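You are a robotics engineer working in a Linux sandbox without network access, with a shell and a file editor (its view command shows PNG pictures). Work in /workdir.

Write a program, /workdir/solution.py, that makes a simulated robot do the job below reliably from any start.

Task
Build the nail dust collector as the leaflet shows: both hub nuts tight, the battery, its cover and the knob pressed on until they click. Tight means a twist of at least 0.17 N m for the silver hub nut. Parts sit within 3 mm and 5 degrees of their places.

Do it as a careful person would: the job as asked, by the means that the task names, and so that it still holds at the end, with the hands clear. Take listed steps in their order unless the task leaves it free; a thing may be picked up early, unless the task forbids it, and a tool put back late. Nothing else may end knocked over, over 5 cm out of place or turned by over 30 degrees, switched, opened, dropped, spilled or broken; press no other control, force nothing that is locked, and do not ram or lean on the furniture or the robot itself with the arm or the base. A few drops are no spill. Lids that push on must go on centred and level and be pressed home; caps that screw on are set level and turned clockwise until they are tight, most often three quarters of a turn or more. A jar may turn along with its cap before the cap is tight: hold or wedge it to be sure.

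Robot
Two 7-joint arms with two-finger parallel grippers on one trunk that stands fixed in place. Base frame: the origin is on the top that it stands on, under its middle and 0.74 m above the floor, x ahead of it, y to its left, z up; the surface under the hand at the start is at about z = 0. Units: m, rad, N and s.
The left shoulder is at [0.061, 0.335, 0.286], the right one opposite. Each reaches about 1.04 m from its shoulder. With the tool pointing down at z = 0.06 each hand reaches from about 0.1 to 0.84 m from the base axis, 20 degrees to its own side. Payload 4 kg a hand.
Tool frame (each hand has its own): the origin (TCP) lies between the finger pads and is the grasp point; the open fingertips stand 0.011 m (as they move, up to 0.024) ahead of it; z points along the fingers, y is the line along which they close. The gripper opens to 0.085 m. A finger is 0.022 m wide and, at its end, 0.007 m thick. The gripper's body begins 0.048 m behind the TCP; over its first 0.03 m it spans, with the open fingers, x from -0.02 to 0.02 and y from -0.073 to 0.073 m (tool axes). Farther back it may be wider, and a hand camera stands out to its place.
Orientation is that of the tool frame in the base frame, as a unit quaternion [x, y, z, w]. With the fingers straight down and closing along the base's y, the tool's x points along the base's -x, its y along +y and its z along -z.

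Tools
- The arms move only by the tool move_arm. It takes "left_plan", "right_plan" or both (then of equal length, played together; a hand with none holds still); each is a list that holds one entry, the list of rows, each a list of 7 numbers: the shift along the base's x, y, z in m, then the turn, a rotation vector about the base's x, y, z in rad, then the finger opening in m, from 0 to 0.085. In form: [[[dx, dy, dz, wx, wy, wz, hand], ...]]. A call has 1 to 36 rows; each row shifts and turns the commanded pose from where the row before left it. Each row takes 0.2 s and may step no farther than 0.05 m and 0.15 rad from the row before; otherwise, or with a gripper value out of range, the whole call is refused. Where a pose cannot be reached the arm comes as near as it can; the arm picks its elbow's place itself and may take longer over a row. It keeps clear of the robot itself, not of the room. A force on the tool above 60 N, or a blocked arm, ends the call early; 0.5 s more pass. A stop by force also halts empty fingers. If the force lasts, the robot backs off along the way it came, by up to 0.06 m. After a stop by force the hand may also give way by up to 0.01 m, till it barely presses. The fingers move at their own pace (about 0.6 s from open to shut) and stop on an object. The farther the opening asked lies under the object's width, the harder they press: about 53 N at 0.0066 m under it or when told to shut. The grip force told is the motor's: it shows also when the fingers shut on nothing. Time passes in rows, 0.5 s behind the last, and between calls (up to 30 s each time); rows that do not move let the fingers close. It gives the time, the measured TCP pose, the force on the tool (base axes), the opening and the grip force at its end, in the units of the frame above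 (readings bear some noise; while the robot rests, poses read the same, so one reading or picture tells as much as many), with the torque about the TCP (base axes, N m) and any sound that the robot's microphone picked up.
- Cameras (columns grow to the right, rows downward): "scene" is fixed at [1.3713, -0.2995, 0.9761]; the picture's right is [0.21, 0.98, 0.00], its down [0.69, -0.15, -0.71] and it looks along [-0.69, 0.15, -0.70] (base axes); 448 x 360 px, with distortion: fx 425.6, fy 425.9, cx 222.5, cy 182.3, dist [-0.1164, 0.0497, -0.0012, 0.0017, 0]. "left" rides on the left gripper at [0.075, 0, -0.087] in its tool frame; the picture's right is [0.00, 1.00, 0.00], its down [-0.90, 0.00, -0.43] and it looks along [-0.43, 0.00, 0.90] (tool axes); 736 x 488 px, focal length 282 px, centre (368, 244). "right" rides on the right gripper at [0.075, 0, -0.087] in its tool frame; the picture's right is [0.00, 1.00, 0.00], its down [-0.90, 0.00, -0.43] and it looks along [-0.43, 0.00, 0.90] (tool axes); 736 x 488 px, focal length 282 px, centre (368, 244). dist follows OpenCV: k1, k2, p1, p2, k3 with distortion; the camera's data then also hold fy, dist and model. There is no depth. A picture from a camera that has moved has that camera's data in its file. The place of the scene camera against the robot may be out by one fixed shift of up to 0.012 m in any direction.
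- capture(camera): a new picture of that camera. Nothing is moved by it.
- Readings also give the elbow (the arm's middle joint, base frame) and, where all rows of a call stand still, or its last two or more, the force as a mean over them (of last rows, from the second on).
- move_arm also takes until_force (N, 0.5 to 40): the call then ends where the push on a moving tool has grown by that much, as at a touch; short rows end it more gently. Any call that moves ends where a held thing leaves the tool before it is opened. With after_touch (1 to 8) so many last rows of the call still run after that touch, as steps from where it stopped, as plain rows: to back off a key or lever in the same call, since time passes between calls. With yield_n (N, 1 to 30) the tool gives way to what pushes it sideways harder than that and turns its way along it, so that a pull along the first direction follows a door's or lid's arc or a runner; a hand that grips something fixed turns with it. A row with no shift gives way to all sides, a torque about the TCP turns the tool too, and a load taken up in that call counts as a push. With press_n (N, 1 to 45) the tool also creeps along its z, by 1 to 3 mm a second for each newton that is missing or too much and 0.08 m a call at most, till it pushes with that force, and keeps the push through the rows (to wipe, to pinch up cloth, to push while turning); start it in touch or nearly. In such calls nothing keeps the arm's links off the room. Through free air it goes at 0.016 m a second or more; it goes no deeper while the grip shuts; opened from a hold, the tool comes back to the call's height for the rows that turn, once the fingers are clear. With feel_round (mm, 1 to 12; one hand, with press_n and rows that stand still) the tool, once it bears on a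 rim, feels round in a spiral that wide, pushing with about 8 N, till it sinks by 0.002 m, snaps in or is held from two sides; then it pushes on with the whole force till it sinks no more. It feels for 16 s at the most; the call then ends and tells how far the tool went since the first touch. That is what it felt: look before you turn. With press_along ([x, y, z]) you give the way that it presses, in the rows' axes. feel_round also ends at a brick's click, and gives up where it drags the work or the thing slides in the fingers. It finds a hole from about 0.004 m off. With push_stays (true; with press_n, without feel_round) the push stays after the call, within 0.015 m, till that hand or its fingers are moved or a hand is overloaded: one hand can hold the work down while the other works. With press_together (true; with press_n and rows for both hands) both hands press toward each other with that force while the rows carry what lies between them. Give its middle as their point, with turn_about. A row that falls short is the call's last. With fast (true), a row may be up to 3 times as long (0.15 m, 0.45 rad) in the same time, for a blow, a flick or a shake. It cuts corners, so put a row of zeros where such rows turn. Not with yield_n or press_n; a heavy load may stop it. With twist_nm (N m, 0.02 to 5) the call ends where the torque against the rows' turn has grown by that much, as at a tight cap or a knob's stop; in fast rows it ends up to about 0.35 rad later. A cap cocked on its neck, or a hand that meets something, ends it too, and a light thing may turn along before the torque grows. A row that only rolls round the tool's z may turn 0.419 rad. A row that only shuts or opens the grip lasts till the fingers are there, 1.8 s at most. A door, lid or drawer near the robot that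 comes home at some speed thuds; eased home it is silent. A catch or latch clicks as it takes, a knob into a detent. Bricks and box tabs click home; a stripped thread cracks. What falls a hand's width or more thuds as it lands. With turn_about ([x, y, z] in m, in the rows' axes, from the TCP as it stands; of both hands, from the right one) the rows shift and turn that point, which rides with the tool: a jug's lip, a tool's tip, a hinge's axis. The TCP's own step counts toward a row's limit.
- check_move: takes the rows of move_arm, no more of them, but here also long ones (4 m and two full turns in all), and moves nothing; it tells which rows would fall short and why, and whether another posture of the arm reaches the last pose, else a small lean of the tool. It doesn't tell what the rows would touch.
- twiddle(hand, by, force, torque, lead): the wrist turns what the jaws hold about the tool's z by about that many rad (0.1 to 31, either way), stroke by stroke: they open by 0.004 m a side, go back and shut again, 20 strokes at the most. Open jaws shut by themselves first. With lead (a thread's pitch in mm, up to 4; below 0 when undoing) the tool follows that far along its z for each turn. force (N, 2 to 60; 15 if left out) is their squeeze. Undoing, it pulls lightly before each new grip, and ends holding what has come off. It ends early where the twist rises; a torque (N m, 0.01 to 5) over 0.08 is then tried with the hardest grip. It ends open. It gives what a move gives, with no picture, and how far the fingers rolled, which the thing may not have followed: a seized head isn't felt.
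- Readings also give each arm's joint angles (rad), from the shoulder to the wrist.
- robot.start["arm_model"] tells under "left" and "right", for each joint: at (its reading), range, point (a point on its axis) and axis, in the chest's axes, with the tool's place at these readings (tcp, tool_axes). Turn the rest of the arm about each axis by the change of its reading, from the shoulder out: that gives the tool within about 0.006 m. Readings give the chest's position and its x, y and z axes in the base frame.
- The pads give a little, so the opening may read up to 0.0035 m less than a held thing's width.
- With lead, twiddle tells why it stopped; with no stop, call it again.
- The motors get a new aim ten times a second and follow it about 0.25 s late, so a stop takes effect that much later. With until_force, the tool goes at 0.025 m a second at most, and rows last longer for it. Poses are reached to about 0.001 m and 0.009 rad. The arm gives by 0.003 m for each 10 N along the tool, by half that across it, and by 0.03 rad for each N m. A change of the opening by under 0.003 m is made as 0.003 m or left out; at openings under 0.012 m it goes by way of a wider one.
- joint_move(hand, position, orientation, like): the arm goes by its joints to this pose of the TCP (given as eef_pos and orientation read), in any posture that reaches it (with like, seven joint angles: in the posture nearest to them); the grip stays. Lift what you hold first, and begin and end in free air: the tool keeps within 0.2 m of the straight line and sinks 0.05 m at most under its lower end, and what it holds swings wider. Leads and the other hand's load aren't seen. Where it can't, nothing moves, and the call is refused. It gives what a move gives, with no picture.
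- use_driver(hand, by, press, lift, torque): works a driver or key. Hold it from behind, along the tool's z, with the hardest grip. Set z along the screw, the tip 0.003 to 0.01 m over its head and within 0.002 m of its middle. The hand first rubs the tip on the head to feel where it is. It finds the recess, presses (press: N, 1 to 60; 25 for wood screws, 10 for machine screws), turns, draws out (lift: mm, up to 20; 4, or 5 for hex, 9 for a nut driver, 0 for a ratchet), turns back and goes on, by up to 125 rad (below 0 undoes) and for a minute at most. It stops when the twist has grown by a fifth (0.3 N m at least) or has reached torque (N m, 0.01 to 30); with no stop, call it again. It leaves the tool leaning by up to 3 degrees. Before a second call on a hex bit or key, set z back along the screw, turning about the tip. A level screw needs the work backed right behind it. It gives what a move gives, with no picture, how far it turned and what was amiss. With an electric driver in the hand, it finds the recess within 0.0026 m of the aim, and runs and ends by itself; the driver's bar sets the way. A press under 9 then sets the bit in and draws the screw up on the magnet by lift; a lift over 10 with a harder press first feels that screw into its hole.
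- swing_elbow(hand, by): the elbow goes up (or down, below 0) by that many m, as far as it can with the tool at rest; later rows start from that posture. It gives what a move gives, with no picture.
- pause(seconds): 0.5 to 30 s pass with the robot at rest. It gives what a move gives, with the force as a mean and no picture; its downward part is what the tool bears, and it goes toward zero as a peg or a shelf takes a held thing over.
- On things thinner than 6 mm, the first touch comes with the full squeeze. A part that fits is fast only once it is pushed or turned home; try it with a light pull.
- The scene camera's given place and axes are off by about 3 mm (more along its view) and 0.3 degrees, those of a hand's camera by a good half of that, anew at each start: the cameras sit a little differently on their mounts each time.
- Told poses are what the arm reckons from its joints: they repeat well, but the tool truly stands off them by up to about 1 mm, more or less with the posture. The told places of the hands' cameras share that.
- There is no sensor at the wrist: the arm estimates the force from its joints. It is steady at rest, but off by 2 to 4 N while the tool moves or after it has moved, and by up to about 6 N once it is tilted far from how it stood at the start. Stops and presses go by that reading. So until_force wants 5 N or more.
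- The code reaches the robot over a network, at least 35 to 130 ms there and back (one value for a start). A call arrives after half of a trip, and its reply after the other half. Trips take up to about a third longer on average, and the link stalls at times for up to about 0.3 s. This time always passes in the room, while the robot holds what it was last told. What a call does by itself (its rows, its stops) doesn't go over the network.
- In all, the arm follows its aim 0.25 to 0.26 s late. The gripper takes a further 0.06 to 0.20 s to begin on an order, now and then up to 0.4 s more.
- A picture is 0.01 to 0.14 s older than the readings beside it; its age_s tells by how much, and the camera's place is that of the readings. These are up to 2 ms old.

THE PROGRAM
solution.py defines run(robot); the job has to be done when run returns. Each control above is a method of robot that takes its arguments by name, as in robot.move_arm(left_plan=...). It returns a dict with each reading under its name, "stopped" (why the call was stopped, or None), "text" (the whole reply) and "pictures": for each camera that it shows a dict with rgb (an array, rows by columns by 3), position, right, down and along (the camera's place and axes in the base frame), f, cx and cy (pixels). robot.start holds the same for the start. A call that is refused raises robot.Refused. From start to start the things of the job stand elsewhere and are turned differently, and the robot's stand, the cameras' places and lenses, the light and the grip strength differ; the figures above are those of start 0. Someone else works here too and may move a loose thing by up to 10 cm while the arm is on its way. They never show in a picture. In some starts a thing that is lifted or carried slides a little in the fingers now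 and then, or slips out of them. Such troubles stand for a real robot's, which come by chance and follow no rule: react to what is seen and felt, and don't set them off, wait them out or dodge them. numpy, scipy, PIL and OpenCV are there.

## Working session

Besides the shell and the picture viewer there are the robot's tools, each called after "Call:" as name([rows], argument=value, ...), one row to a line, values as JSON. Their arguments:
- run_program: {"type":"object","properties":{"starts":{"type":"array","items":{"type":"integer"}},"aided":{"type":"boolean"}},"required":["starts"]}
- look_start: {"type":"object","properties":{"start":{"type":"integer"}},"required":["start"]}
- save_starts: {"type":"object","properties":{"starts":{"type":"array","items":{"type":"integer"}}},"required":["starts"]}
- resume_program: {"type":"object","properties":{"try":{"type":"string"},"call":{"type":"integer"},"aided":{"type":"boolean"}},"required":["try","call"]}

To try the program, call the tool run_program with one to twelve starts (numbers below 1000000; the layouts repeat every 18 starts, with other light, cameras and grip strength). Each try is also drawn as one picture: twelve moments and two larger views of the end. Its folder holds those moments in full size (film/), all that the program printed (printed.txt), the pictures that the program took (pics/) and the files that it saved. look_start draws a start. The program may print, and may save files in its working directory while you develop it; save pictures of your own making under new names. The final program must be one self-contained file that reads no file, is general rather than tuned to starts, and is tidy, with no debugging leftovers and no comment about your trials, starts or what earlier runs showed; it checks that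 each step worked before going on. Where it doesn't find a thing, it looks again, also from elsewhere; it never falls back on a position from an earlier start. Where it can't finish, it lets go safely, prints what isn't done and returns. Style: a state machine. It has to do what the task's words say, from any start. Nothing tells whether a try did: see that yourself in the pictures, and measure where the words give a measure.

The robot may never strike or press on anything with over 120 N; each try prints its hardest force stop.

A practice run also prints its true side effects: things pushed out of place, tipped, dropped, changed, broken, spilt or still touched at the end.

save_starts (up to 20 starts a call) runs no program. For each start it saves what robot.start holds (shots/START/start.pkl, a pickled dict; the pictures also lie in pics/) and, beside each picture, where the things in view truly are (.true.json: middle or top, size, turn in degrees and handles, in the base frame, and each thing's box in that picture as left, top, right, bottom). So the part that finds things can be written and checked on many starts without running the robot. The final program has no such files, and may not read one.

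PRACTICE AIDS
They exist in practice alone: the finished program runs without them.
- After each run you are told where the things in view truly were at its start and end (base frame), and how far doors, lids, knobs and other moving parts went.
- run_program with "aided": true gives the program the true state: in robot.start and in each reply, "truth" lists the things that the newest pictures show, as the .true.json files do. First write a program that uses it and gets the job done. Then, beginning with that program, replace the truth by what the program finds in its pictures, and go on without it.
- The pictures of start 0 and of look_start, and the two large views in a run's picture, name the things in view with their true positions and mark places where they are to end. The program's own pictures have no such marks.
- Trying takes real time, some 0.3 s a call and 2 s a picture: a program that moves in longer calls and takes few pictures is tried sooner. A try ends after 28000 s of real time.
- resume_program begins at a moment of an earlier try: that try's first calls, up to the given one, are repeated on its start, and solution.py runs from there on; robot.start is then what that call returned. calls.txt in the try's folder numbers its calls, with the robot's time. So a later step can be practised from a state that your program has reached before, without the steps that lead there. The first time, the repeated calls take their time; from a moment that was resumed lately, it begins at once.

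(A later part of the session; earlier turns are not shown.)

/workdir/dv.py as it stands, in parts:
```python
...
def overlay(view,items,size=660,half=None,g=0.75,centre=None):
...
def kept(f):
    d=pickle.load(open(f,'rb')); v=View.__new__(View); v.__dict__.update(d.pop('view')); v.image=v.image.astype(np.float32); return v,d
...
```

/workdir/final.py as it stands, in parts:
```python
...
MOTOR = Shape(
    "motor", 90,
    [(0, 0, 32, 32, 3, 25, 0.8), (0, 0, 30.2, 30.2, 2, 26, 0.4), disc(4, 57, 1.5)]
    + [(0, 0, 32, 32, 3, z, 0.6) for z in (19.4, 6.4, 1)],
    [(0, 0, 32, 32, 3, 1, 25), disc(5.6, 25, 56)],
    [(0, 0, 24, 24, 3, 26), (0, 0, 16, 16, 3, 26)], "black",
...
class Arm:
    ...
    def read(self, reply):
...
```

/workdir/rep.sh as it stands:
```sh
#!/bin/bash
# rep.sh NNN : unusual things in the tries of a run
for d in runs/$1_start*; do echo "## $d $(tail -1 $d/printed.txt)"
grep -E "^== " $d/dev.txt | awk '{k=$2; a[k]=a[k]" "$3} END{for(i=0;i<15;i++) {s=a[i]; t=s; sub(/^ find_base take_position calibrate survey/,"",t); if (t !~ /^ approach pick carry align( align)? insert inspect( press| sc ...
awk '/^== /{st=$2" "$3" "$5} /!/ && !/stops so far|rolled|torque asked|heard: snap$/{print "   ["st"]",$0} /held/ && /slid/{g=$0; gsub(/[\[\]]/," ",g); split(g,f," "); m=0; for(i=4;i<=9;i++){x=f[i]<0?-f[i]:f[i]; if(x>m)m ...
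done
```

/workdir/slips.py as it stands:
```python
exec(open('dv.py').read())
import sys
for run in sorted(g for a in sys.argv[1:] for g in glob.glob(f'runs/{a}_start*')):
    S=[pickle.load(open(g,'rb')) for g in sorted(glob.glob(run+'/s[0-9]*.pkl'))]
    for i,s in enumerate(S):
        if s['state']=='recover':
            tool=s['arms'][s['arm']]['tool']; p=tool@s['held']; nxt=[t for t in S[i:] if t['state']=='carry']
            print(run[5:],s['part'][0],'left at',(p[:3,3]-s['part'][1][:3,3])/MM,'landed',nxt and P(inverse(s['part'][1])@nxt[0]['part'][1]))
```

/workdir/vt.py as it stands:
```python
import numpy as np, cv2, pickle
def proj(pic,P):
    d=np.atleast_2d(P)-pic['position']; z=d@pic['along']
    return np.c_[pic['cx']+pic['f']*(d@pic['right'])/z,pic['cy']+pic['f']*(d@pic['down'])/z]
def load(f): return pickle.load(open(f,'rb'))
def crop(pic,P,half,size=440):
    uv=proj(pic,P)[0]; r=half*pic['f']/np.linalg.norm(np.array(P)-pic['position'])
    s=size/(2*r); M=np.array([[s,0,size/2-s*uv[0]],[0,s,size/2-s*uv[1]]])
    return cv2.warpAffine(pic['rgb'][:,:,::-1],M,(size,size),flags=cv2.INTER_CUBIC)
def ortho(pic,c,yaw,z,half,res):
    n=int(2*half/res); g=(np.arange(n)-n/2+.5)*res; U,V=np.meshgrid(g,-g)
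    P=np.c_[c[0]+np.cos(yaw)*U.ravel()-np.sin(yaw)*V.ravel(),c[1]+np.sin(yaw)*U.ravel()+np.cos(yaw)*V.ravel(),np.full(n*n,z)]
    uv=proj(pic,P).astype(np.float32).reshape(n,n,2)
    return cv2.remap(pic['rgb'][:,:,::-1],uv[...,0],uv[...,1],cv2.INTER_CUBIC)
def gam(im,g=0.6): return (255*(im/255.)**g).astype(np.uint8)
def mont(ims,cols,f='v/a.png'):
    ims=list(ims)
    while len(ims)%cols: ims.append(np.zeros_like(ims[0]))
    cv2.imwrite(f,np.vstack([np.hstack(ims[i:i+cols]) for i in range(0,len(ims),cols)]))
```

```bash
cd /workdir && ./rep.sh 015 | cut -c1-170 | head -120; python slips.py 013 014 015
```

```text
## runs/015_start10 done 14 real 1683
 [0 calibrate 6] fit base 0.32 [ 0.08 0.09 -0.01 -0.39 0. ]
 [0 calibrate 6] fit base 0.28 [-3.41 0.82 0. 0. 0. ]
 [0 calibrate 6] fit base 0.23 [-0.04 -2.96 -0. 0.26 0. ]
 [0 calibrate 6] fit base 0.28 [ 3.59 -0.78 0. -0.06 0. ]
 [13 inspect 485] fit wrist rest 0.44 [-0.01 0.48 -0. 0.45 0. ]
## runs/015_start13 done 14 real 1731
 [0 calibrate 6] fit base 0.39 [-1.21 0.55 -0. 0.27 0.01]
 [0 calibrate 6] fit base 0.3 [ 2.43 2.05 0. -0.04 0. ]
 [0 calibrate 6] fit base 0.3 [ 1.6 -0.58 -0. 0.31 0. ]
 [0 calibrate 6] fit base 0.29 [-2.28 -2.06 0. 0.03 0. ]
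 [13 inspect 485] fit wrist rest 0.36 [-0.18 -0.87 -0. -0.83 0. ]
## runs/015_start16 done 14 real 1721
 [0 calibrate 6] fit base 0.52 [-0.32 0.39 -0.01 -0.24 0. ]
 [0 calibrate 6] fit base 0.23 [ 2.2 1.02 -0. 0.03 0. ]
 [0 calibrate 6] fit base 0.37 [ 0.32 -0.21 -0. -0.16 0. ]
 [0 calibrate 6] fit base 0.22 [-2.15 -1. -0. -0.06 0. ]
 [4 inspect 162] fit hub nut 0.52 [-1.07 -0.36 0. -0. 0. ]
 [13 inspect 484] fit wrist rest 0.39 [ 0.14 0.38 -0. 0.01 0. ]
## runs/015_start17 done 14 real 1689
 [0 calibrate 6] fit base 0.32 [ 1.94 -1.09 0. 0.06 0. ]
 [0 calibrate 6] fit base 0.41 [ 0.08 0.16 -0.01 0.15 0. ]
 [0 calibrate 6] fit base 0.32 [-1.94 1.17 0. 0.04 0. ]
 [13 inspect 497] fit wrist rest 0.48 [-0.21 -0.3 -0. -0.16 0. ]
## runs/015_start18 done 14 real 1852
   6  approach pick approach survey approach pick carry recover inspect survey approach pick carry align insert inspect press tick_off
 [0 calibrate 6] fit base 0.52 [ 0.01 0.44 -0.01 -0.02 0. ]
 [0 calibrate 6] fit base 0.2 [ 1.2 0.42 -0. -1.11 0. ]
 [0 calibrate 6] fit base 0.34 [-0.1 -1.09 -0.01 0.39 0. ]
 [0 calibrate 6] fit base 0.19 [-1.16 -0.41 -0. -1.16 0. ]
 [4 inspect 170] fit hub nut 0.51 [-0.79 -0.29 0. 0. 0. ]
 [5 inspect 219] fit hub nut 0.44 [-0.52 -0.71 0. 0. 0. ]
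 [5 inspect 219] fit hub nut 0.49 [ 0.65 -0.89 0. 0. 0. ]
 [6 pick 258] fit battery 0.13 [-1.68 -0.87 -0. 0.46 0. ]
 [6 approach 266] fit battery 0.14 [ 0.81 0.97 -0. 1.15 0. ]
 [6 carry 296] ! 298 stopped in row 3 (right hand): the held thing left the tool; the commanded pose is now the measured one
 [6 inspect 299] fit battery 0.21 [-0.04 0.14 0. -0.21 0. ]
 [6 inspect 299] fit battery 0.48 [-0.37 -0.89 -0. -0.01 0. ]
 [6 inspect 299] fit battery 0.3 [ 0.16 -1.39 -0. -0.04 0. ]
 [6 inspect 299] fit battery 0.42 [ 0.8 -0.28 -0. 0.35 0. ]
 [6 inspect 299] fit battery 0.41 [ 0.12 0.45 -0. 0.25 0. ]
 [6 inspect 299] fit battery 0.46 [-0.37 0.46 -0. -0.05 0. ]
 [13 inspect 573] fit wrist rest 0.41 [ 0.09 0.5 -0. 0.28 0. ]
## runs/015_start19 done 1 real 2020
   0  find_base take_position calibrate survey approach survey approach pick carry align align insert align set_down recover survey approach pick carry align align insert
   1  approach survey
 [0 calibrate 6] fit base 0.5 [ 0.06 1.05 0.01 -0.16 0. ]
 [0 calibrate 6] fit base 0.3 [ 2.15 0.58 -0. 0.11 0. ]
 [0 calibrate 6] fit base 0.41 [-0.16 -0.91 0.01 -0.05 0. ]
 [0 calibrate 6] fit base 0.29 [-2.09 -0.47 -0. 0.19 0. ]
 [0 approach 38] fit motor 0.23 [ 0.05 -0.04 -0. 0.74 0. ]
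 [0 align 81] held 0.44 slid [1.6 0. 4.58] [ 0.02 7.07 -0.05]
 [0 set_down 83] ! 85 stopped in row 6 (right hand): the held thing left the tool; the commanded pose is now the measured one
 [0 insert 297] ! 303 the right tool went since the first touch: [-0.0006, 0.0031, -0.0032]
 [0 insert 307] ! 313 the right tool went since the first touch: [-0.0015, 0.0049, -0.0037]
 [0 insert 534] ! 541 the right tool went since the first touch: [0.0047, -0.0053, -0.0001]
 [0 insert 545] ! 552 the right tool went since the first touch: [0.0038, -0.0096, 0.0002]
 [0 insert 559] ! 566 the right tool went since the first touch: [0.0037, -0.0023, -0.0004]
## runs/015_start20 done 14 real 1747
   11  approach pick carry recover survey approach pick carry align insert inspect tick_off
 [0 calibrate 6] fit base 0.51 [ 0.57 0.36 -0.01 -0.17 0. ]
 [0 calibrate 6] fit base 0.35 [ 2.42 -0.59 0. -0.13 0. ]
 [0 calibrate 6] fit base 0.41 [-0.53 -0.49 -0.01 -0.15 0. ]
 [0 calibrate 6] fit base 0.34 [-2.38 0.76 0. -0.02 0. ]
 [11 carry 427] ! 429 heard: thud
 [11 carry 427] ! 429 stopped in row 5 (left hand): the held thing left the tool; the commanded pose is now the measured one
 [13 inspect 522] fit wrist rest 0.52 [-0.12 -0.94 -0. -0.06 0. ]
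## runs/015_start21 done 14 real 1767
   1  approach survey approach pick carry align align insert inspect tick_off
 [0 calibrate 6] fit base 0.5 [0.39 0.43 0. 0.09 0. ]
 [0 calibrate 6] fit base 0.26 [ 2.17 -0.59 0. 0.53 0. ]
 [0 calibrate 6] fit base 0.31 [-0.46 -0.98 0. -0.61 0. ]
 [0 calibrate 6] fit base 0.25 [-2.24 0.77 0. 0.4 0. ]
 [1 approach 67] fit motor 0.1 [ -0.16 0.01 -0. -10.32 0. ]
 [13 inspect 503] fit wrist rest 0.43 [-0.16 -0.51 -0. -0.38 0. ]
## runs/015_start24 done 14 real 1791
   1  approach pick set_down survey approach pick carry align align insert inspect tick_off
   6  approach pick approach survey approach pick carry align insert inspect press tick_off
 [0 calibrate 6] fit base 0.53 [ 1.22 0.34 -0.01 -0.09 0. ]
 [0 calibrate 6] fit base 0.26 [2.79 0. 0. 0.03 0. ]
 [0 calibrate 6] fit base 0.37 [-1.31 -0.53 -0.01 0.21 0. ]
 [0 calibrate 6] fit base 0.24 [-2.78 0.05 0. 0.02 0. ]
 [1 pick 79] fit motor 0.48 [-0.79 0.9 -0. -0.02 0. ]
 [6 pick 277] fit battery 0.39 [-1.1 1.93 -0. -0.2 0. ]
 [6 approach 284] fit battery 0.1 [ 1.31 0.08 -0. -0.62 0. ]
 [13 inspect 543] fit wrist rest 0.45 [-0.04 -0.67 -0. -0.2 0. ]
## runs/015_start6 done 14 real 1778
   1  approach pick set_down survey approach pick carry align align insert inspect tick_off
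 [0 calibrate 6] fit base 0.44 [ 0.58 -1.69 -0. -0.03 0. ]
 [0 calibrate 6] fit base 0.22 [-0.03 -1.64 0. -0.36 0. ]
 [0 calibrate 6] fit base 0.31 [-0.52 -1.15 -0. -0.13 0. ]
 [0 calibrate 6] fit base 0.21 [ 0.03 1.66 0. -0.32 0. ]
 [0 calibrate 6] fit base 0.83 [ 1.44 2.11 0. -0.02 0. ]
 [0 align 58] held 0.74 slid [ 0.3 -0.01 2.45] [ 0.01 -0.45 -0.04]
 [1 pick 75] fit motor 0.54 [-1.01 -0.79 0. -0.75 0. ]
 [13 inspect 507] fit wrist rest 0.42 [-0.01 -0.8 -0. -0.2 0. ]
## runs/015_start7 done 14 real 1721
 [0 calibrate 6] fit base 0.24 [ 1.03 -2.99 -0. -0.17 0. ]
 [0 calibrate 6] fit base 0.41 [-0.63 -0.85 0. -0.22 0. ]
 [0 calibrate 6] fit base 0.2 [-0.8 -1. -0. 0.2 0. ]
 [6 align 281] held 0.88 slid [-0.08 -0.01 3.07] [-0.01 -0.71 0.06]
 [10 align 435] held 0.85 slid [-0.04 -0.04 6.85] [ 0.03 0.76 -0.03]
 [13 align 500] held 0.75 slid [-0.02 0.09 6.48] [-0.01 -0.44 0.4 ]
 [13 inspect 513] fit wrist rest 0.39 [ 0.12 0.74 -0. -0.08 0. ]
## runs/015_start9 done 13 real 1949
   5  approach pick carry recover survey approach pick carry align insert inspect screw screw screw screw tick_off
   8  approach pick carry recover survey approach pick carry align insert inspect press tick_off
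   13  approach pick carry recover survey
 [0 calibrate 6] fit base 0.44 [ 0.22 -0.84 -0. -0.19 0. ]
 [0 calibrate 6] fit base 0.25 [2.83 0.26 0. 0.13 0. ]
 [0 calibrate 6] fit base 0.32 [-0.19 -0.63 -0.01 -0.06 0. ]
 [0 calibrate 6] fit base 0.24 [ 1.81 -0.5 0. -0.52 0. ]
 [5 carry 216] ! 218 stopped in row 4 (right hand): the held thing left the tool; the commanded pose is now the measured one
 [8 carry 389] ! 390 stopped in row 4 (right hand): the held thing left the tool; the commanded pose is now the measured one
 [9 align 461] held 0.9 slid [-0.15 -0.06 7.1 ] [ 0.11 -0.25 0.04]
 [13 carry 551] ! 553 stopped in row 5 (right hand): the held thing left the tool; the commanded pose is now the measured one
013_start2 motor left at [ 0.65 -0.69 49.5 ] landed [-7.54 -7.23  0.   -1.03  0.  ]
013_start2 filter left at [ 0.32  0.57 91.2 ] landed [ 1.48  0.55 -0.   -0.29  0.  ]
014_start12 impeller left at [ 2.8  -4.43 80.2 ] landed [ 0.06  0.34 -0.   -1.91  0.  ]
014_start12 filter left at [105.84 -75.72 112.5 ] landed [-80.76 -13.26   0.     0.14   0.  ]
014_start15 hub nut left at [ 0.21  0.41 79.8 ] landed [ 4.63 -2.28 -0.    1.38  0.  ]
014_start5 impeller left at [-0.33  0.47 80.  ] landed [ 0.33 -0.66 -0.    5.9   0.  ]
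014_start5 filter left at [-0.04  1.05 60.1 ] landed [-0.06 -0.43  0.    0.24  0.  ]
014_start7 motor left at [  9.65 -71.46  49.  ] landed [-15.44 -16.55   0.    -0.22   0.  ]
015_start18 battery left at [-10.83 -63.2   39.  ] landed [-24.61  37.36  26.    -0.23   0.  ]
015_start19 motor left at [-192.11   92.1    49.39] landed [63.11  6.42 -0.   52.08  0.  ]
015_start20 filter left at [111.01  17.96 112.2 ] landed [62.2   9.84  0.    0.13  0.  ]
015_start9 hub nut left at [-67.35  -8.47  80.5 ] landed [-32.36  -4.02  -0.     0.     0.  ]
015_start9 battery cover left at [-0.15 -1.05 47.8 ] landed [ 0.14 -0.13 -0.    0.42  0.  ]
015_start9 wrist rest left at [-93.09  21.23 126.5 ] landed []
```

View /workdir/runs/015_start19/film.png

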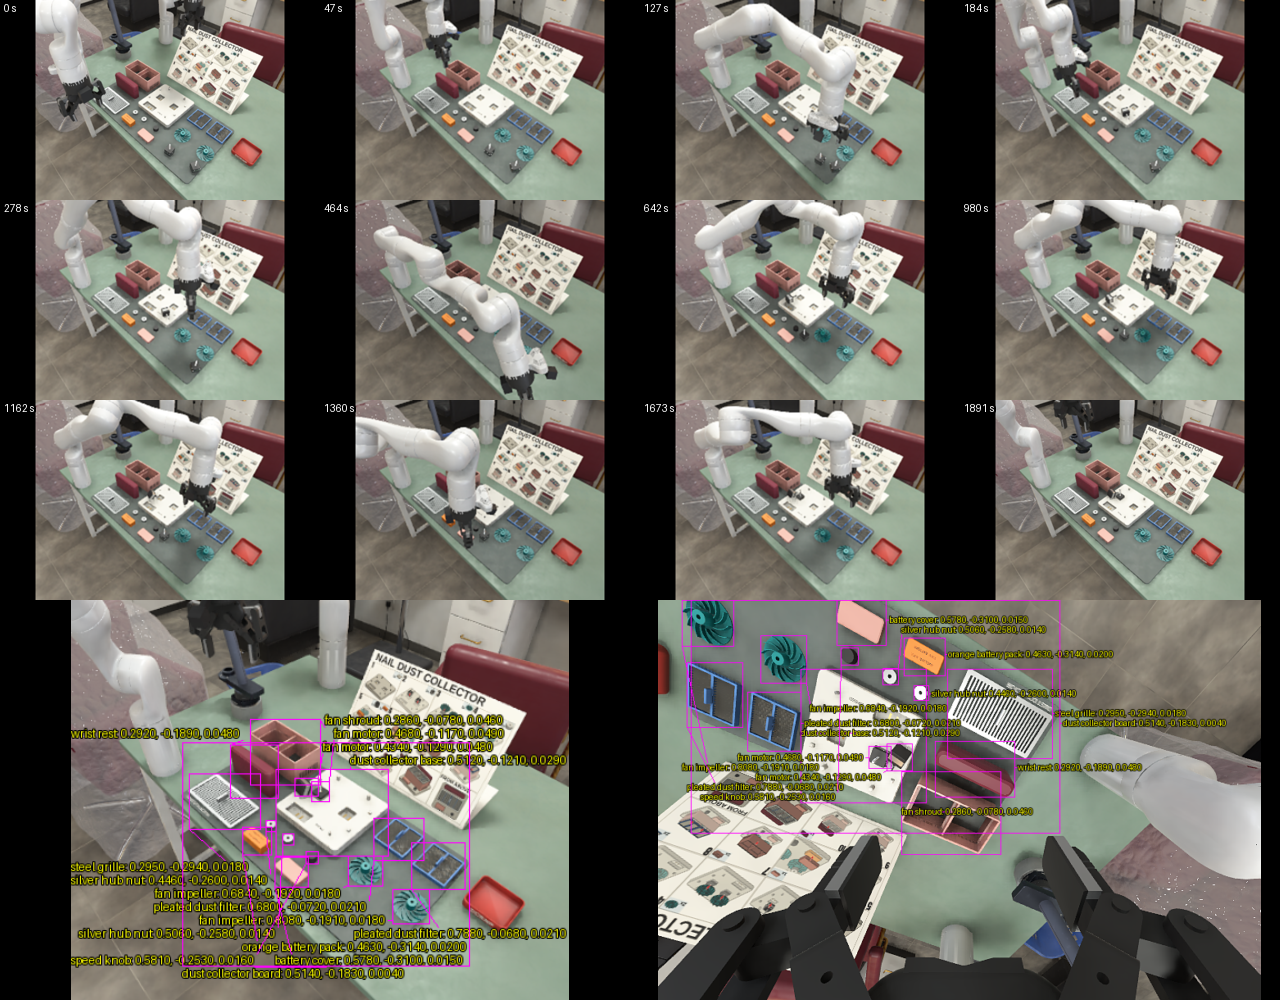

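View /workdir/runs/015_start9/film.png

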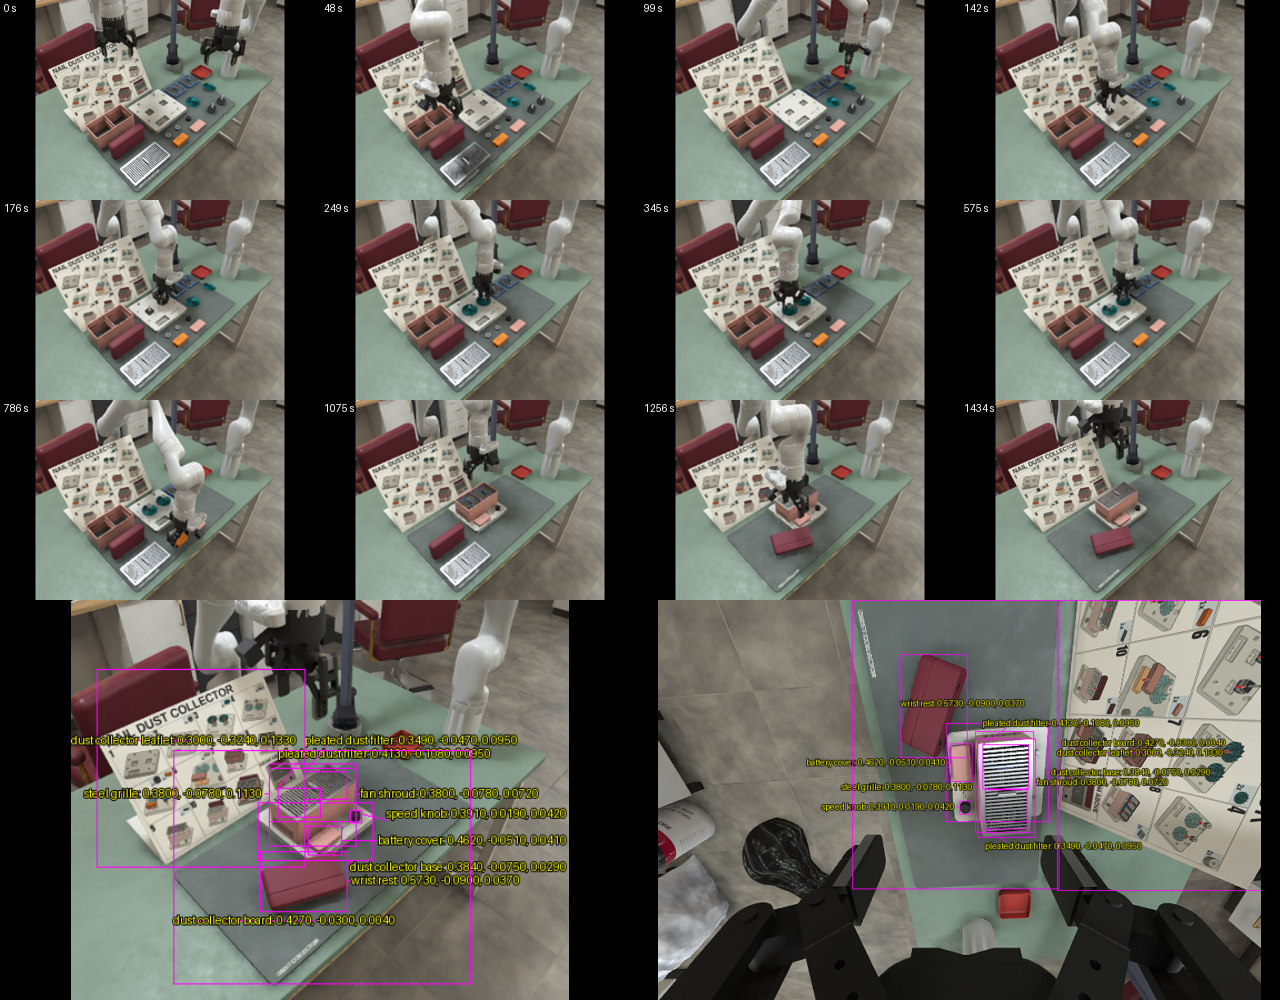

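```bash
cd /workdir && grep -v "detect" runs/015_start19/dev.txt | sed 's/  */ /g' | cut -c1-140 | awk '/== 0 approach/{p=1} p' | grep -v -E "^ lower|^ look" | head -150
```

```text
== 0 approach call 38 t 69.5 real 192
 fit motor 0.23 [ 0.05 -0.04 -0. 0.74 0. ]
 rate motor 0.09
== 0 survey call 42 t 99.8 real 207
 pin motor 3 0.74 [ 759.38 -289.25 8. 10.35 0. ] [ 759.27 -289.45 8. 10.35 0. ]
== 0 approach call 58 t 127.8 real 234
 fit motor 0.78 [-0.28 -0.04 0. 0.05 0. ]
 rate motor 0.78
== 0 pick call 62 t 135.9 real 240
 fit motor 0.85 [-0.24 0.76 0. -0.1 0. ]
 fit motor 0.89 [0.3 0.01 0.47 0. 0.12]
== 0 carry call 67 t 143.5 real 252
== 0 align call 69 t 148.5 real 258
 held 0.82 slid [ 0.05 -0.03 -0.09] [-0.03 0. 0. ]
 fit base 0.82 [-0.19 0.08 0. 0.04 0. ]
== 0 align call 73 t 153.2 real 265
 held 0.8 slid [ 0. -0.01 0.01] [-0.02 0.03 0. ]
 fit base 0.77 [ 0.12 -0.27 0.01 -0.08 0. ]
== 0 insert call 75 t 154.3 real 269
== 0 align call 81 t 163.8 real 293
 held 0.44 slid [1.6 0. 4.58] [ 0.02 7.07 -0.05]
== 0 set_down call 83 t 164.9 real 296
 ! 85 stopped in row 6 (right hand): the held thing left the tool; the commanded pose is now the measured one
== 0 recover call 85 t 168.8 real 301
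the motor slipped out
== 0 survey call 86 t 170.1 real 302
 pin motor 3 0.33 [ 392.35 -292.94 34. 2.22 0. ] [ 392.88 -293.83 34. 2.62 0. ]
 pin motor 3 0.14 [ 375.36 -247.6 34. 2.62 0. ] [ 370.46 -251.51 8. -2.56 0. ]
 pin motor 3 0.19 [ 408.91 -291.99 34. 2.13 0. ] [ 408.66 -292.69 34. 0.74 0. ]
 pin motor 3 0.46 [688.86 -75.49 34. 2.55 0. ] [693.81 -73.1 30.51 2.29 13.46]
 pin motor 3 0.33 [654.33 -77.06 34. 0.28 0. ] [655.92 -74.56 -0. 1.72 0. ]
 pin motor 3 0.37 [707.03 -64.46 34. 2.25 0. ] [707.74 -61.89 34. 2.38 0. ]
 pin motor 3 0.42 [800.15 -69.85 34. 0.48 0. ] [806.23 -67.38 8. 1.71 0. ]
 pin motor 3 0.4 [766.74 -70.86 34. 2.68 0. ] [771.92 -73.04 29.59 1.72 14.9 ]
 pin motor 3 0.47 [ 801.44 -103.98 34. 2.74 0. ] [805.45 -95.23 31.2 2.58 16.99]
 pin motor 3 0.08 [ 102.41 -375.37 8. 45.31 0. ] [ 101.68 -374.82 0. 35.24 0. ]
 pin motor 3 0.13 [ 246.16 -262.01 34. 1.03 0. ] [ 246.73 -253.59 33.09 -3.56 17.53]
 pin motor 3 0.18 [1056.37 -374.86 8. 61.05 0. ] [1055.89 -376.88 34. 54.24 0. ]
 pin motor 3 0.42 [815.2 -74.83 34. 1.11 0. ] [803.19 -70.07 26.02 -3.2 23.05]
 pin motor 3 0.14 [ 277.91 -292.23 34. 2.21 0. ] [ 270.64 -293.58 32.77 2.35 14.7 ]
 pin motor 3 0.3 [722.18 -73.8 34. 1.14 0. ] [723.87 -67.46 31.96 2.54 14.53]
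== 0 approach call 279 t 512.8 real 617
 fit motor 0.67 [0.34 0.66 0. 0.79 0. ]
 rate motor 0.68
== 0 pick call 283 t 521.5 real 623
 fit motor 0.71 [ 0.41 -0.41 0. 0.04 0. ]
 fit motor 0.73 [ 0. -0.19 0.52 0. 0.05]
== 0 carry call 288 t 528.7 real 633
== 0 align call 290 t 534.5 real 642
 held 0.69 slid [ 0.09 0.03 -0.2 ] [-0.01 0.06 0.03]
 fit base 0.77 [-0.13 -0.23 0. 0.11 0. ]
== 0 align call 295 t 540.2 real 654
 held 0.71 slid [ 0.01 0.01 -0.05] [-0.02 -0.11 0.01]
 fit base 0.75 [ 0.18 -0.04 0. -0.05 0. ]
== 0 insert call 297 t 541.4 real 659
 ! 303 the right tool went since the first touch: [-0.0006, 0.0031, -0.0032]
== 0 align call 305 t 569.1 real 705
 held 0.73 slid [ 0.17 0.02 -0.23] [-0.01 -0.18 -0.03]
 fit base 0.7 [ 0.07 -0.09 0.01 0.07 0. ]
== 0 insert call 307 t 570.2 real 711
 ! 313 the right tool went since the first touch: [-0.0015, 0.0049, -0.0037]
== 0 set_down call 315 t 598.0 real 785
== 0 survey call 320 t 609.0 real 797
 pin motor 3 0.72 [ 636.2 -255.73 8. 0.92 0. ] [ 636.49 -256.21 8. 1.57 0. ]
 pin motor 3 0.48 [662.64 -89.22 34. 2.5 0. ] [667.59 -84.06 31.17 1.31 11.02]
 pin motor 3 0.48 [698.16 -87.81 34. 1.63 0. ] [703.43 -84.39 23.5 1.5 11.26]
 pin motor 3 0.22 [ 755.61 -118.39 34. 1.66 0. ] [ 755.54 -117.19 -0. 3.65 0. ]
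 pin motor 3 0.5 [754.56 -86.1 34. 1.6 0. ] [762.31 -89.29 37.22 1.24 14.29]
 pin motor 3 0.41 [707.41 -75.48 34. 1.39 0. ] [708.69 -75. 34. -3.31 0. ]
 pin motor 3 0.47 [766.21 -73.46 34. 2.68 0. ] [765.97 -67.61 29.24 3.08 10.23]
 pin motor 3 0.44 [799.52 -72.31 34. 1.23 0. ] [798.91 -71.31 34. 2.25 0. ]
 pin motor 3 0.46 [761.67 -63.1 34. 1.54 0. ] [766.87 -67.24 15. 1.26 12.17]
 pin motor 3 0.11 [ 940.1 -387.55 8. 39.66 0. ] [ 939.9 -388.34 8. 37.16 0. ]
 pin motor 3 0.28 [719.52 -62.87 34. 1.12 0. ] [720.23 -64.06 8. 2.33 0. ]
 pin motor 3 0.17 [334.34 -96.6 8. 3.34 0. ] [334.63 -96.87 34. 1.6 0. ]
 pin motor 3 0.38 [810.77 -59.99 34. 1.1 0. ] [804.69 -62. 27.18 -1.61 13.09]
 pin motor 3 0.27 [720.5 -96.55 34. 5.09 0. ] [721.07 -94.07 -0. -7.28 0. ]
 pin motor 3 0.32 [641.7 -53.43 34. 2.69 0. ] [643.99 -51.79 -0. 8.18 0. ]
== 0 approach call 517 t 988.0 real 1114
 fit motor 0.76 [-0.21 0.36 0. 0.18 0. ]
 rate motor 0.76
== 0 pick call 521 t 995.5 real 1119
 fit motor 0.87 [ 0.31 0.01 0. -0.7 0. ]
 fit motor 0.88 [ 0.09 -0.01 -0. 0. 0.21]
== 0 carry call 526 t 1003.2 real 1130
== 0 align call 528 t 1007.3 real 1135
 held 0.86 slid [ 0.02 0.02 -0.01] [ 0.01 0.06 -0.01]
 fit base 0.8 [-0.13 0.27 -0. 0.06 0. ]
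== 0 align call 532 t 1011.7 real 1143
 held 0.84 slid [ 0.01 -0.01 0.03] [ 0.01 0.12 -0.01]
 fit base 0.82 [-0.02 -0.03 0. -0.01 0. ]
== 0 insert call 534 t 1012.9 real 1149
 ! 541 the right tool went since the first touch: [0.0047, -0.0053, -0.0001]
== 0 align call 543 t 1042.3 real 1230
 held 0.76 slid [-0.09 -0.01 -0.07] [ 0. -0.01 -0.04]
 fit base 0.85 [-0.11 -0.19 0. -0.16 0. ]
== 0 insert call 545 t 1043.5 real 1233
 ! 552 the right tool went since the first touch: [0.0038, -0.0096, 0.0002]
== 0 align call 554 t 1067.3 real 1285
 held 0.8 slid [-0.05 -0.06 -0.06] [ 0.01 -0.07 -0.06]
 fit base 0.86 [-0.03 -0.36 -0. 0.06 0. ]
== 0 carry call 556 t 1068.4 real 1289
== 0 align call 557 t 1070.7 real 1291
 held 0.79 slid [ 0.07 0.01 -0.08] [-0.01 -0. 0.01]
 fit base 0.83 [-0.17 0.1 0. 0.08 0. ]
== 0 insert call 559 t 1071.8 real 1296
 ! 566 the right tool went since the first touch: [0.0037, -0.0023, -0.0004]
== 0 set_down call 568 t 1101.5 real 1370
== 0 survey call 573 t 1111.5 real 1380
 pin motor 3 0.7 [ 635.97 -255.1 8. 1.72 0. ] [ 635.87 -254.86 8. 2. 0. ]
 pin motor 3 0.22 [ 663.24 -124. 34. 1.02 0. ] [ 663.82 -125.1 34. -3.31 0. ]
 pin motor 3 0.23 [ 696.47 -122.82 34. 4.12 0. ] [ 695.25 -123.58 34. 1.53 0. ]
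 pin motor 3 0.2 [ 754.56 -120.88 34. 0.49 0. ] [ 755.53 -120. 34. 4.48 0. ]
 pin motor 3 0.19 [ 788.47 -119.84 34. 1.91 0. ] [ 789.08 -120.19 34. -5.45 0. ]
 pin motor 3 0.46 [797.84 -74.9 34. 0.4 0. ] [801.01 -71.28 33.48 -2.81 10.45]
 pin motor 3 0.44 [762.99 -76.26 34. -0.16 0. ] [771.6 -77.59 30.29 1.59 16.36]
 pin motor 3 0.42 [704.25 -78.13 34. 0.11 0. ] [703.89 -79.2 34. 1.24 0. ]
 pin motor 3 0.37 [669.04 -78.89 34. -1.31 0. ] [668.43 -80.1 34. -3.41 0. ]
 pin motor 3 0.11 [ 946.97 -363.74 8. -0.92 0. ] [ 946.34 -365.31 8. -8.63 0. ]
 pin motor 3 0.4 [816.45 -93.94 34. 0.65 0. ] [811.87 -90.4 8. 1.84 0. ]
 pin motor 3 0.52 [775.88 -62.68 34. 2.05 0. ] [766.23 -61.96 25.24 1.96 17.86]
 pin motor 3 0.4 [808.75 -61.39 34. 0.8 0. ] [809.38 -61.26 -0. 2.29 0. ]
 pin motor 3 0.31 [723.51 -97.41 34. 2.84 0. ] [732.51 -91.84 31.14 4.99 18.16]
 pin motor 3 0.5 [679.52 -67.28 34. 2.01 0. ] [680.95 -67.03 -0. -1.42 0. ]
== 0 approach call 769 t 1479.4 real 1679
 fit motor 0.78 [-0.22 -0.05 0. -0.01 0. ]
 rate motor 0.77
== 0 pick call 773 t 1487.0 real 1684
 fit motor 0.87 [0.23 0.13 0. 0.1 0. ]
 fit motor 0.87 [0.02 0. 0.11 0. 0.1 ]
== 0 carry call 779 t 1496.0 real 1695
== 0 align call 781 t 1500.1 real 1700
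 held 0.82 slid [0.01 0. 0.01] [-0.01 0.01 0.01]
 fit base 0.82 [ 0.01 0.05 -0. -0.08 0. ]
== 0 align call 785 t 1504.5 real 1706
 held 0.78 slid [-0.04 0. 0.07] [-0.01 0.15 0. ]
 fit base 0.8 [-0.14 0.02 -0. 0.07 0. ]
== 0 insert call 787 t 1505.6 real 1709
== 0 inspect call 792 t 1515.0 real 1721
 fit base 0.85 [ 0.31 0.13 0. -0.06 0. ]
 fit motor 0.7 [ 0.24 0.17 -0. -0.07 0. ]
 rate motor 0.7
== 0 tick_off call 796 t 1518.8 real 1724
step 1: motor fitted
== 1 approach call 796 t 1518.8 real 1724
== 1 survey call 796 t 1518.8 real 1724
 pin motor 3 0.43 [663.29 -89.77 34. 2.52 0. ] [666.56 -85.78 26.2 1.62 10.59]
 pin motor 3 0.5 [698.44 -88.58 34. 1.56 0. ] [702.92 -82.64 25.92 1.72 15.85]
 pin motor 3 0.42 [755.06 -86.89 34. 0.83 0. ] [762. -81.45 36.27 1.77 12.18]
 pin motor 3 0.12 [ 794.02 -446.8 -0. 88.53 0. ] [ 790.45 -445.08 34. 88.58 0. ]
```

```bash
cd /workdir && awk '/^--- (7[5-9]|8[0-6]) /{p=1} /^--- 87 /{p=0} p' runs/015_start19/log.txt | grep -v "joint ang\|orientation" | cut -c1-200; cat > t.py <<'EOF'
exec(open('dv.py').read())
ims=[]
for n in (75,83,297,307,534,556):
    v,d=kept(f'runs/015_start19/v{n:04d}.pkl')
    ims.append(overlay(v,[(MOTOR,v.tool@d['held'])],440,110))
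mont(ims,3)
EOF
python t.py
```

```text
--- 75 capture {'camera': 'right'}
taken
--- 76 move_arm {'right_plan': (3, [0.0006, -0.0, -0.0095, 0.0016, 0.0043, 0.0034], 0.025)}
time_s: 157.6
right_eef_pos: [0.4659, -0.1174, 0.0798]
right_force: [2.0, 2.5, -1.5]
right_mean force: [1.12, 1.95, -1.39]
right_ft_torque: [-0.11, 0.24, -0.09]
right_gripper_width: 0.0315
right_gripper_force: 41.8
--- 77 move_arm {'right_plan': (3, [-0.0001, 0.0003, -0.0005, -0.0028, 0.0002, -0.0033], 0.025)}
time_s: 158.9
right_eef_pos: [0.4658, -0.1172, 0.0798]
right_force: [2.6, 0.5, 0.9]
right_mean force: [2.46, 0.57, 0.77]
right_ft_torque: [-0.14, 0.24, -0.14]
right_gripper_width: 0.0315
right_gripper_force: 42.4
--- 78 move_arm {'right_plan': (3, [-0.0001, 0.0002, -0.0004, -0.0025, 0.0001, -0.0017], 0.025)}
time_s: 160.1
right_eef_pos: [0.4658, -0.1165, 0.0799]
right_force: [3.2, 0.7, 1.0]
right_mean force: [3.14, 0.73, 1.04]
right_ft_torque: [-0.15, 0.24, -0.13]
right_gripper_width: 0.0315
right_gripper_force: 41.8
--- 79 move_arm {'right_plan': (3, [-0.0001, -0.0002, -0.0004, 0.002, -0.0018, -0.0013], 0.025)}
time_s: 161.4
right_eef_pos: [0.4658, -0.1164, 0.0797]
right_force: [1.5, 1.1, 3.1]
right_mean force: [1.56, 1.1, 3.21]
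right_ft_torque: [-0.09, 0.26, -0.14]
right_gripper_width: 0.0315
right_gripper_force: 42.5
--- 80 move_arm {'right_plan': (12, [0.0, 0.0, -0.0231, 0.0, 0.0, 0.0], 0.025), 'until_force': 10}
time_s: 162.9
right_eef_pos: [0.4653, -0.1165, 0.08]
right_force: [1.2, 1.7, 0.4]
right_ft_torque: [-0.16, 0.22, -0.15]
right_gripper_width: 0.0315
right_gripper_force: 42.0
stopped in row 5 (right hand): the force on the tool changed by as much as was asked; the commanded pose now lies on the row's line, as far along as the tool got
--- 81 move_arm {'right_plan': (1, [0.0, 0.0, 0.0086, 0.0, 0.0, 0.0], 0.025)}
time_s: 163.8
right_eef_pos: [0.4652, -0.1165, 0.0876]
right_force: [-0.6, 1.4, -1.6]
right_ft_torque: [-0.09, 0.04, -0.23]
right_gripper_width: 0.0315
right_gripper_force: 41.9
--- 82 pause {'seconds': 0.5}
time_s: 164.9
right_eef_pos: [0.4652, -0.1166, 0.0883]
right_force: [-0.5, 1.6, -1.8]
right_mean force: [-0.45, 1.58, -1.78]
right_ft_torque: [-0.11, 0.04, -0.26]
right_gripper_width: 0.0315
right_gripper_force: 41.7
--- 83 capture {'camera': 'right'}
taken
--- 84 move_arm {'right_plan': (1, [0.0, 0.0, 0.0114, 0.0, 0.0, 0.0], 0.025)}
time_s: 167.2
right_eef_pos: [0.4649, -0.1167, 0.0995]
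right_force: [-2.2, 0.5, -1.9]
right_ft_torque: [0.08, -0.28, -0.27]
right_gripper_width: 0.0315
right_gripper_force: 41.8
--- 85 move_arm {'right_plan': (9, [0.1701, -0.1395, 0.0002, 0.0037, -0.0036, 0.0061], 0.025)}
time_s: 168.8
right_eef_pos: [0.565, -0.1975, 0.1]
right_force: [-1.4, 2.7, -1.8]
right_ft_torque: [-0.41, -0.32, -0.22]
right_gripper_width: 0.0243
right_gripper_force: 0.1
stopped in row 6 (right hand): the held thing left the tool; the commanded pose is now the measured one
--- 86 move_arm {'right_plan': (3, [0.0, 0.0, 0.05, 0.0, 0.0, 0.0], 0.025)}
time_s: 170.1
right_eef_pos: [0.565, -0.1976, 0.1503]
right_force: [0.9, 1.7, 1.1]
right_ft_torque: [-0.19, 0.12, -0.3]
right_gripper_width: 0.0243
right_gripper_force: 0.1
```

View /workdir/v/a.png

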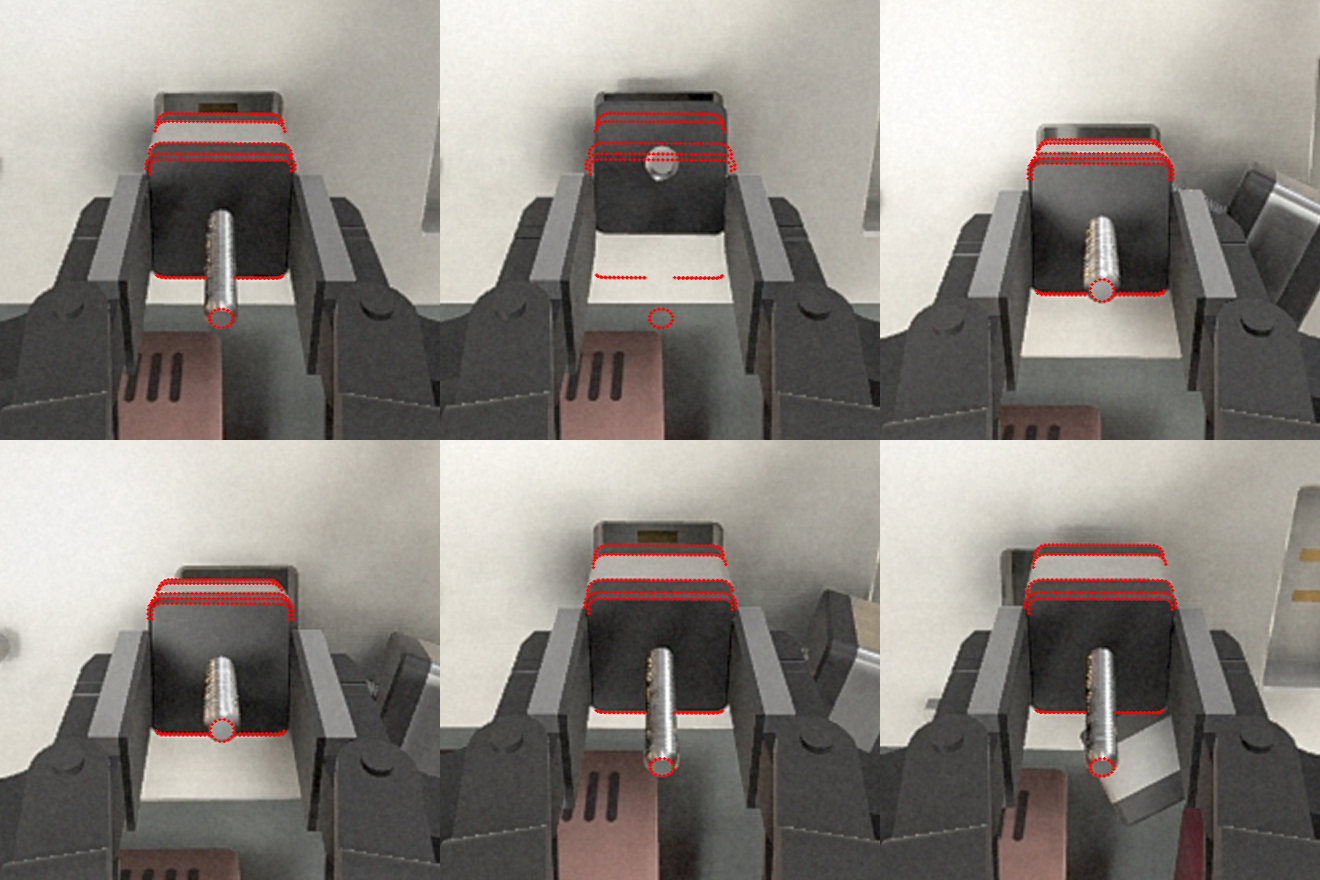

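```bash
cd /workdir && awk '/^--- (6[2-9]|7[0-4]) /{p=1} /^--- 75 /{p=0} p' runs/015_start19/log.txt | grep -v "joint ang\|orientation\|torque\|mean" | cut -c1-200 | paste -sd' ' | sed 's/ --- /\n/g; s/right_//g; s/gripper_//g'; cat > t.py <<'EOF'
exec(open('dv.py').read())
ims=[]
for n in (42,62,67,71,75,83):
    v,d=kept(f'runs/015_start19/v{n:04d}.pkl')
    im=gam(np.clip(v.image[:,:,::-1],0,255).astype(np.uint8),.75); cv2.putText(im,str(n),(5,20),0,.6,(0,0,255)); ims.append(im)
mont(ims,2,'v/b.png')
EOF
python t.py
```

```text
--- 62 capture {'camera': 'right'} taken
63 move_arm {'plan': (1, [0.0003, 0.0008, 0.0005, 0.0001, 0.0004, 0.0052], 0.044)} time_s: 137.3 eef_pos: [0.7539, -0.2908, 0.1085] force: [-0.1, 0.2, -1.4] width: 0.0441 force: 0.1
64 move_arm {'plan': (12, [0.0035, 0.001, -0.0592, 0.0001, 0.0004, 0.0052], 0.044), 'until_force': 8} time_s: 140.4 eef_pos: [0.7572, -0.2894, 0.0503] force: [-0.5, 1.5, -1.1] width: 0.0441 force: 0.0
65 move_arm {'plan': (2, [0.0, 0.0, 0.0, 0.0, 0.0, 0.0], 0.025)} time_s: 142.3 eef_pos: [0.7568, -0.2891, 0.0507] force: [-0.9, 1.2, -1.6] width: 0.0319 force: 41.5
66 pause {'seconds': 0.5} time_s: 143.5 eef_pos: [0.7568, -0.2891, 0.0507] force: [-0.7, 1.3, -1.6] width: 0.0319 force: 41.5
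67 capture {'camera': 'right'} taken
68 move_arm {'plan': (4, [0.0, 0.0, 0.049, 0.0, 0.0, 0.0], 0.025)} time_s: 145.1 eef_pos: [0.7572, -0.2889, 0.1002] force: [1.6, -0.6, -3.1] width: 0.0319 force: 42.0
69 move_arm {'plan': (14, [-0.2914, 0.1722, -0.0005, 0.0, -0.0, -0.1466], 0.025)} time_s: 148.5 eef_pos: [0.4662, -0.1172, 0.1001] force: [1.0, 1.1, -1.6] width: 0.0319 force: 41.9
70 pause {'seconds': 0.5} time_s: 149.7 eef_pos: [0.4658, -0.1167, 0.0995] force: [1.0, 1.4, -2.0] width: 0.0319 force: 41.9
71 capture {'camera': 'right'} taken
72 move_arm {'plan': (1, [-0.0002, 0.0, 0.0, 0.0036, 0.0019, -0.0052], 0.025)} time_s: 151.9 eef_pos: [0.4661, -0.1167, 0.0993] force: [0.8, 1.4, -1.3] width: 0.0319 force: 41.8
73 move_arm {'plan': (3, [-0.0005, 0.0, -0.0107, -0.0025, -0.0043, 0.0025], 0.025), 'until_force': 8} time_s: 153.2 eef_pos: [0.465, -0.117, 0.0881] force: [0.0, 1.8, -2.0] width: 0.0319 force: 41.9
74 pause {'seconds': 0.5} time_s: 154.3 eef_pos: [0.4651, -0.1169, 0.0886] force: [0.0, 1.7, -2.1] width: 0.0319 force: 41.6
```

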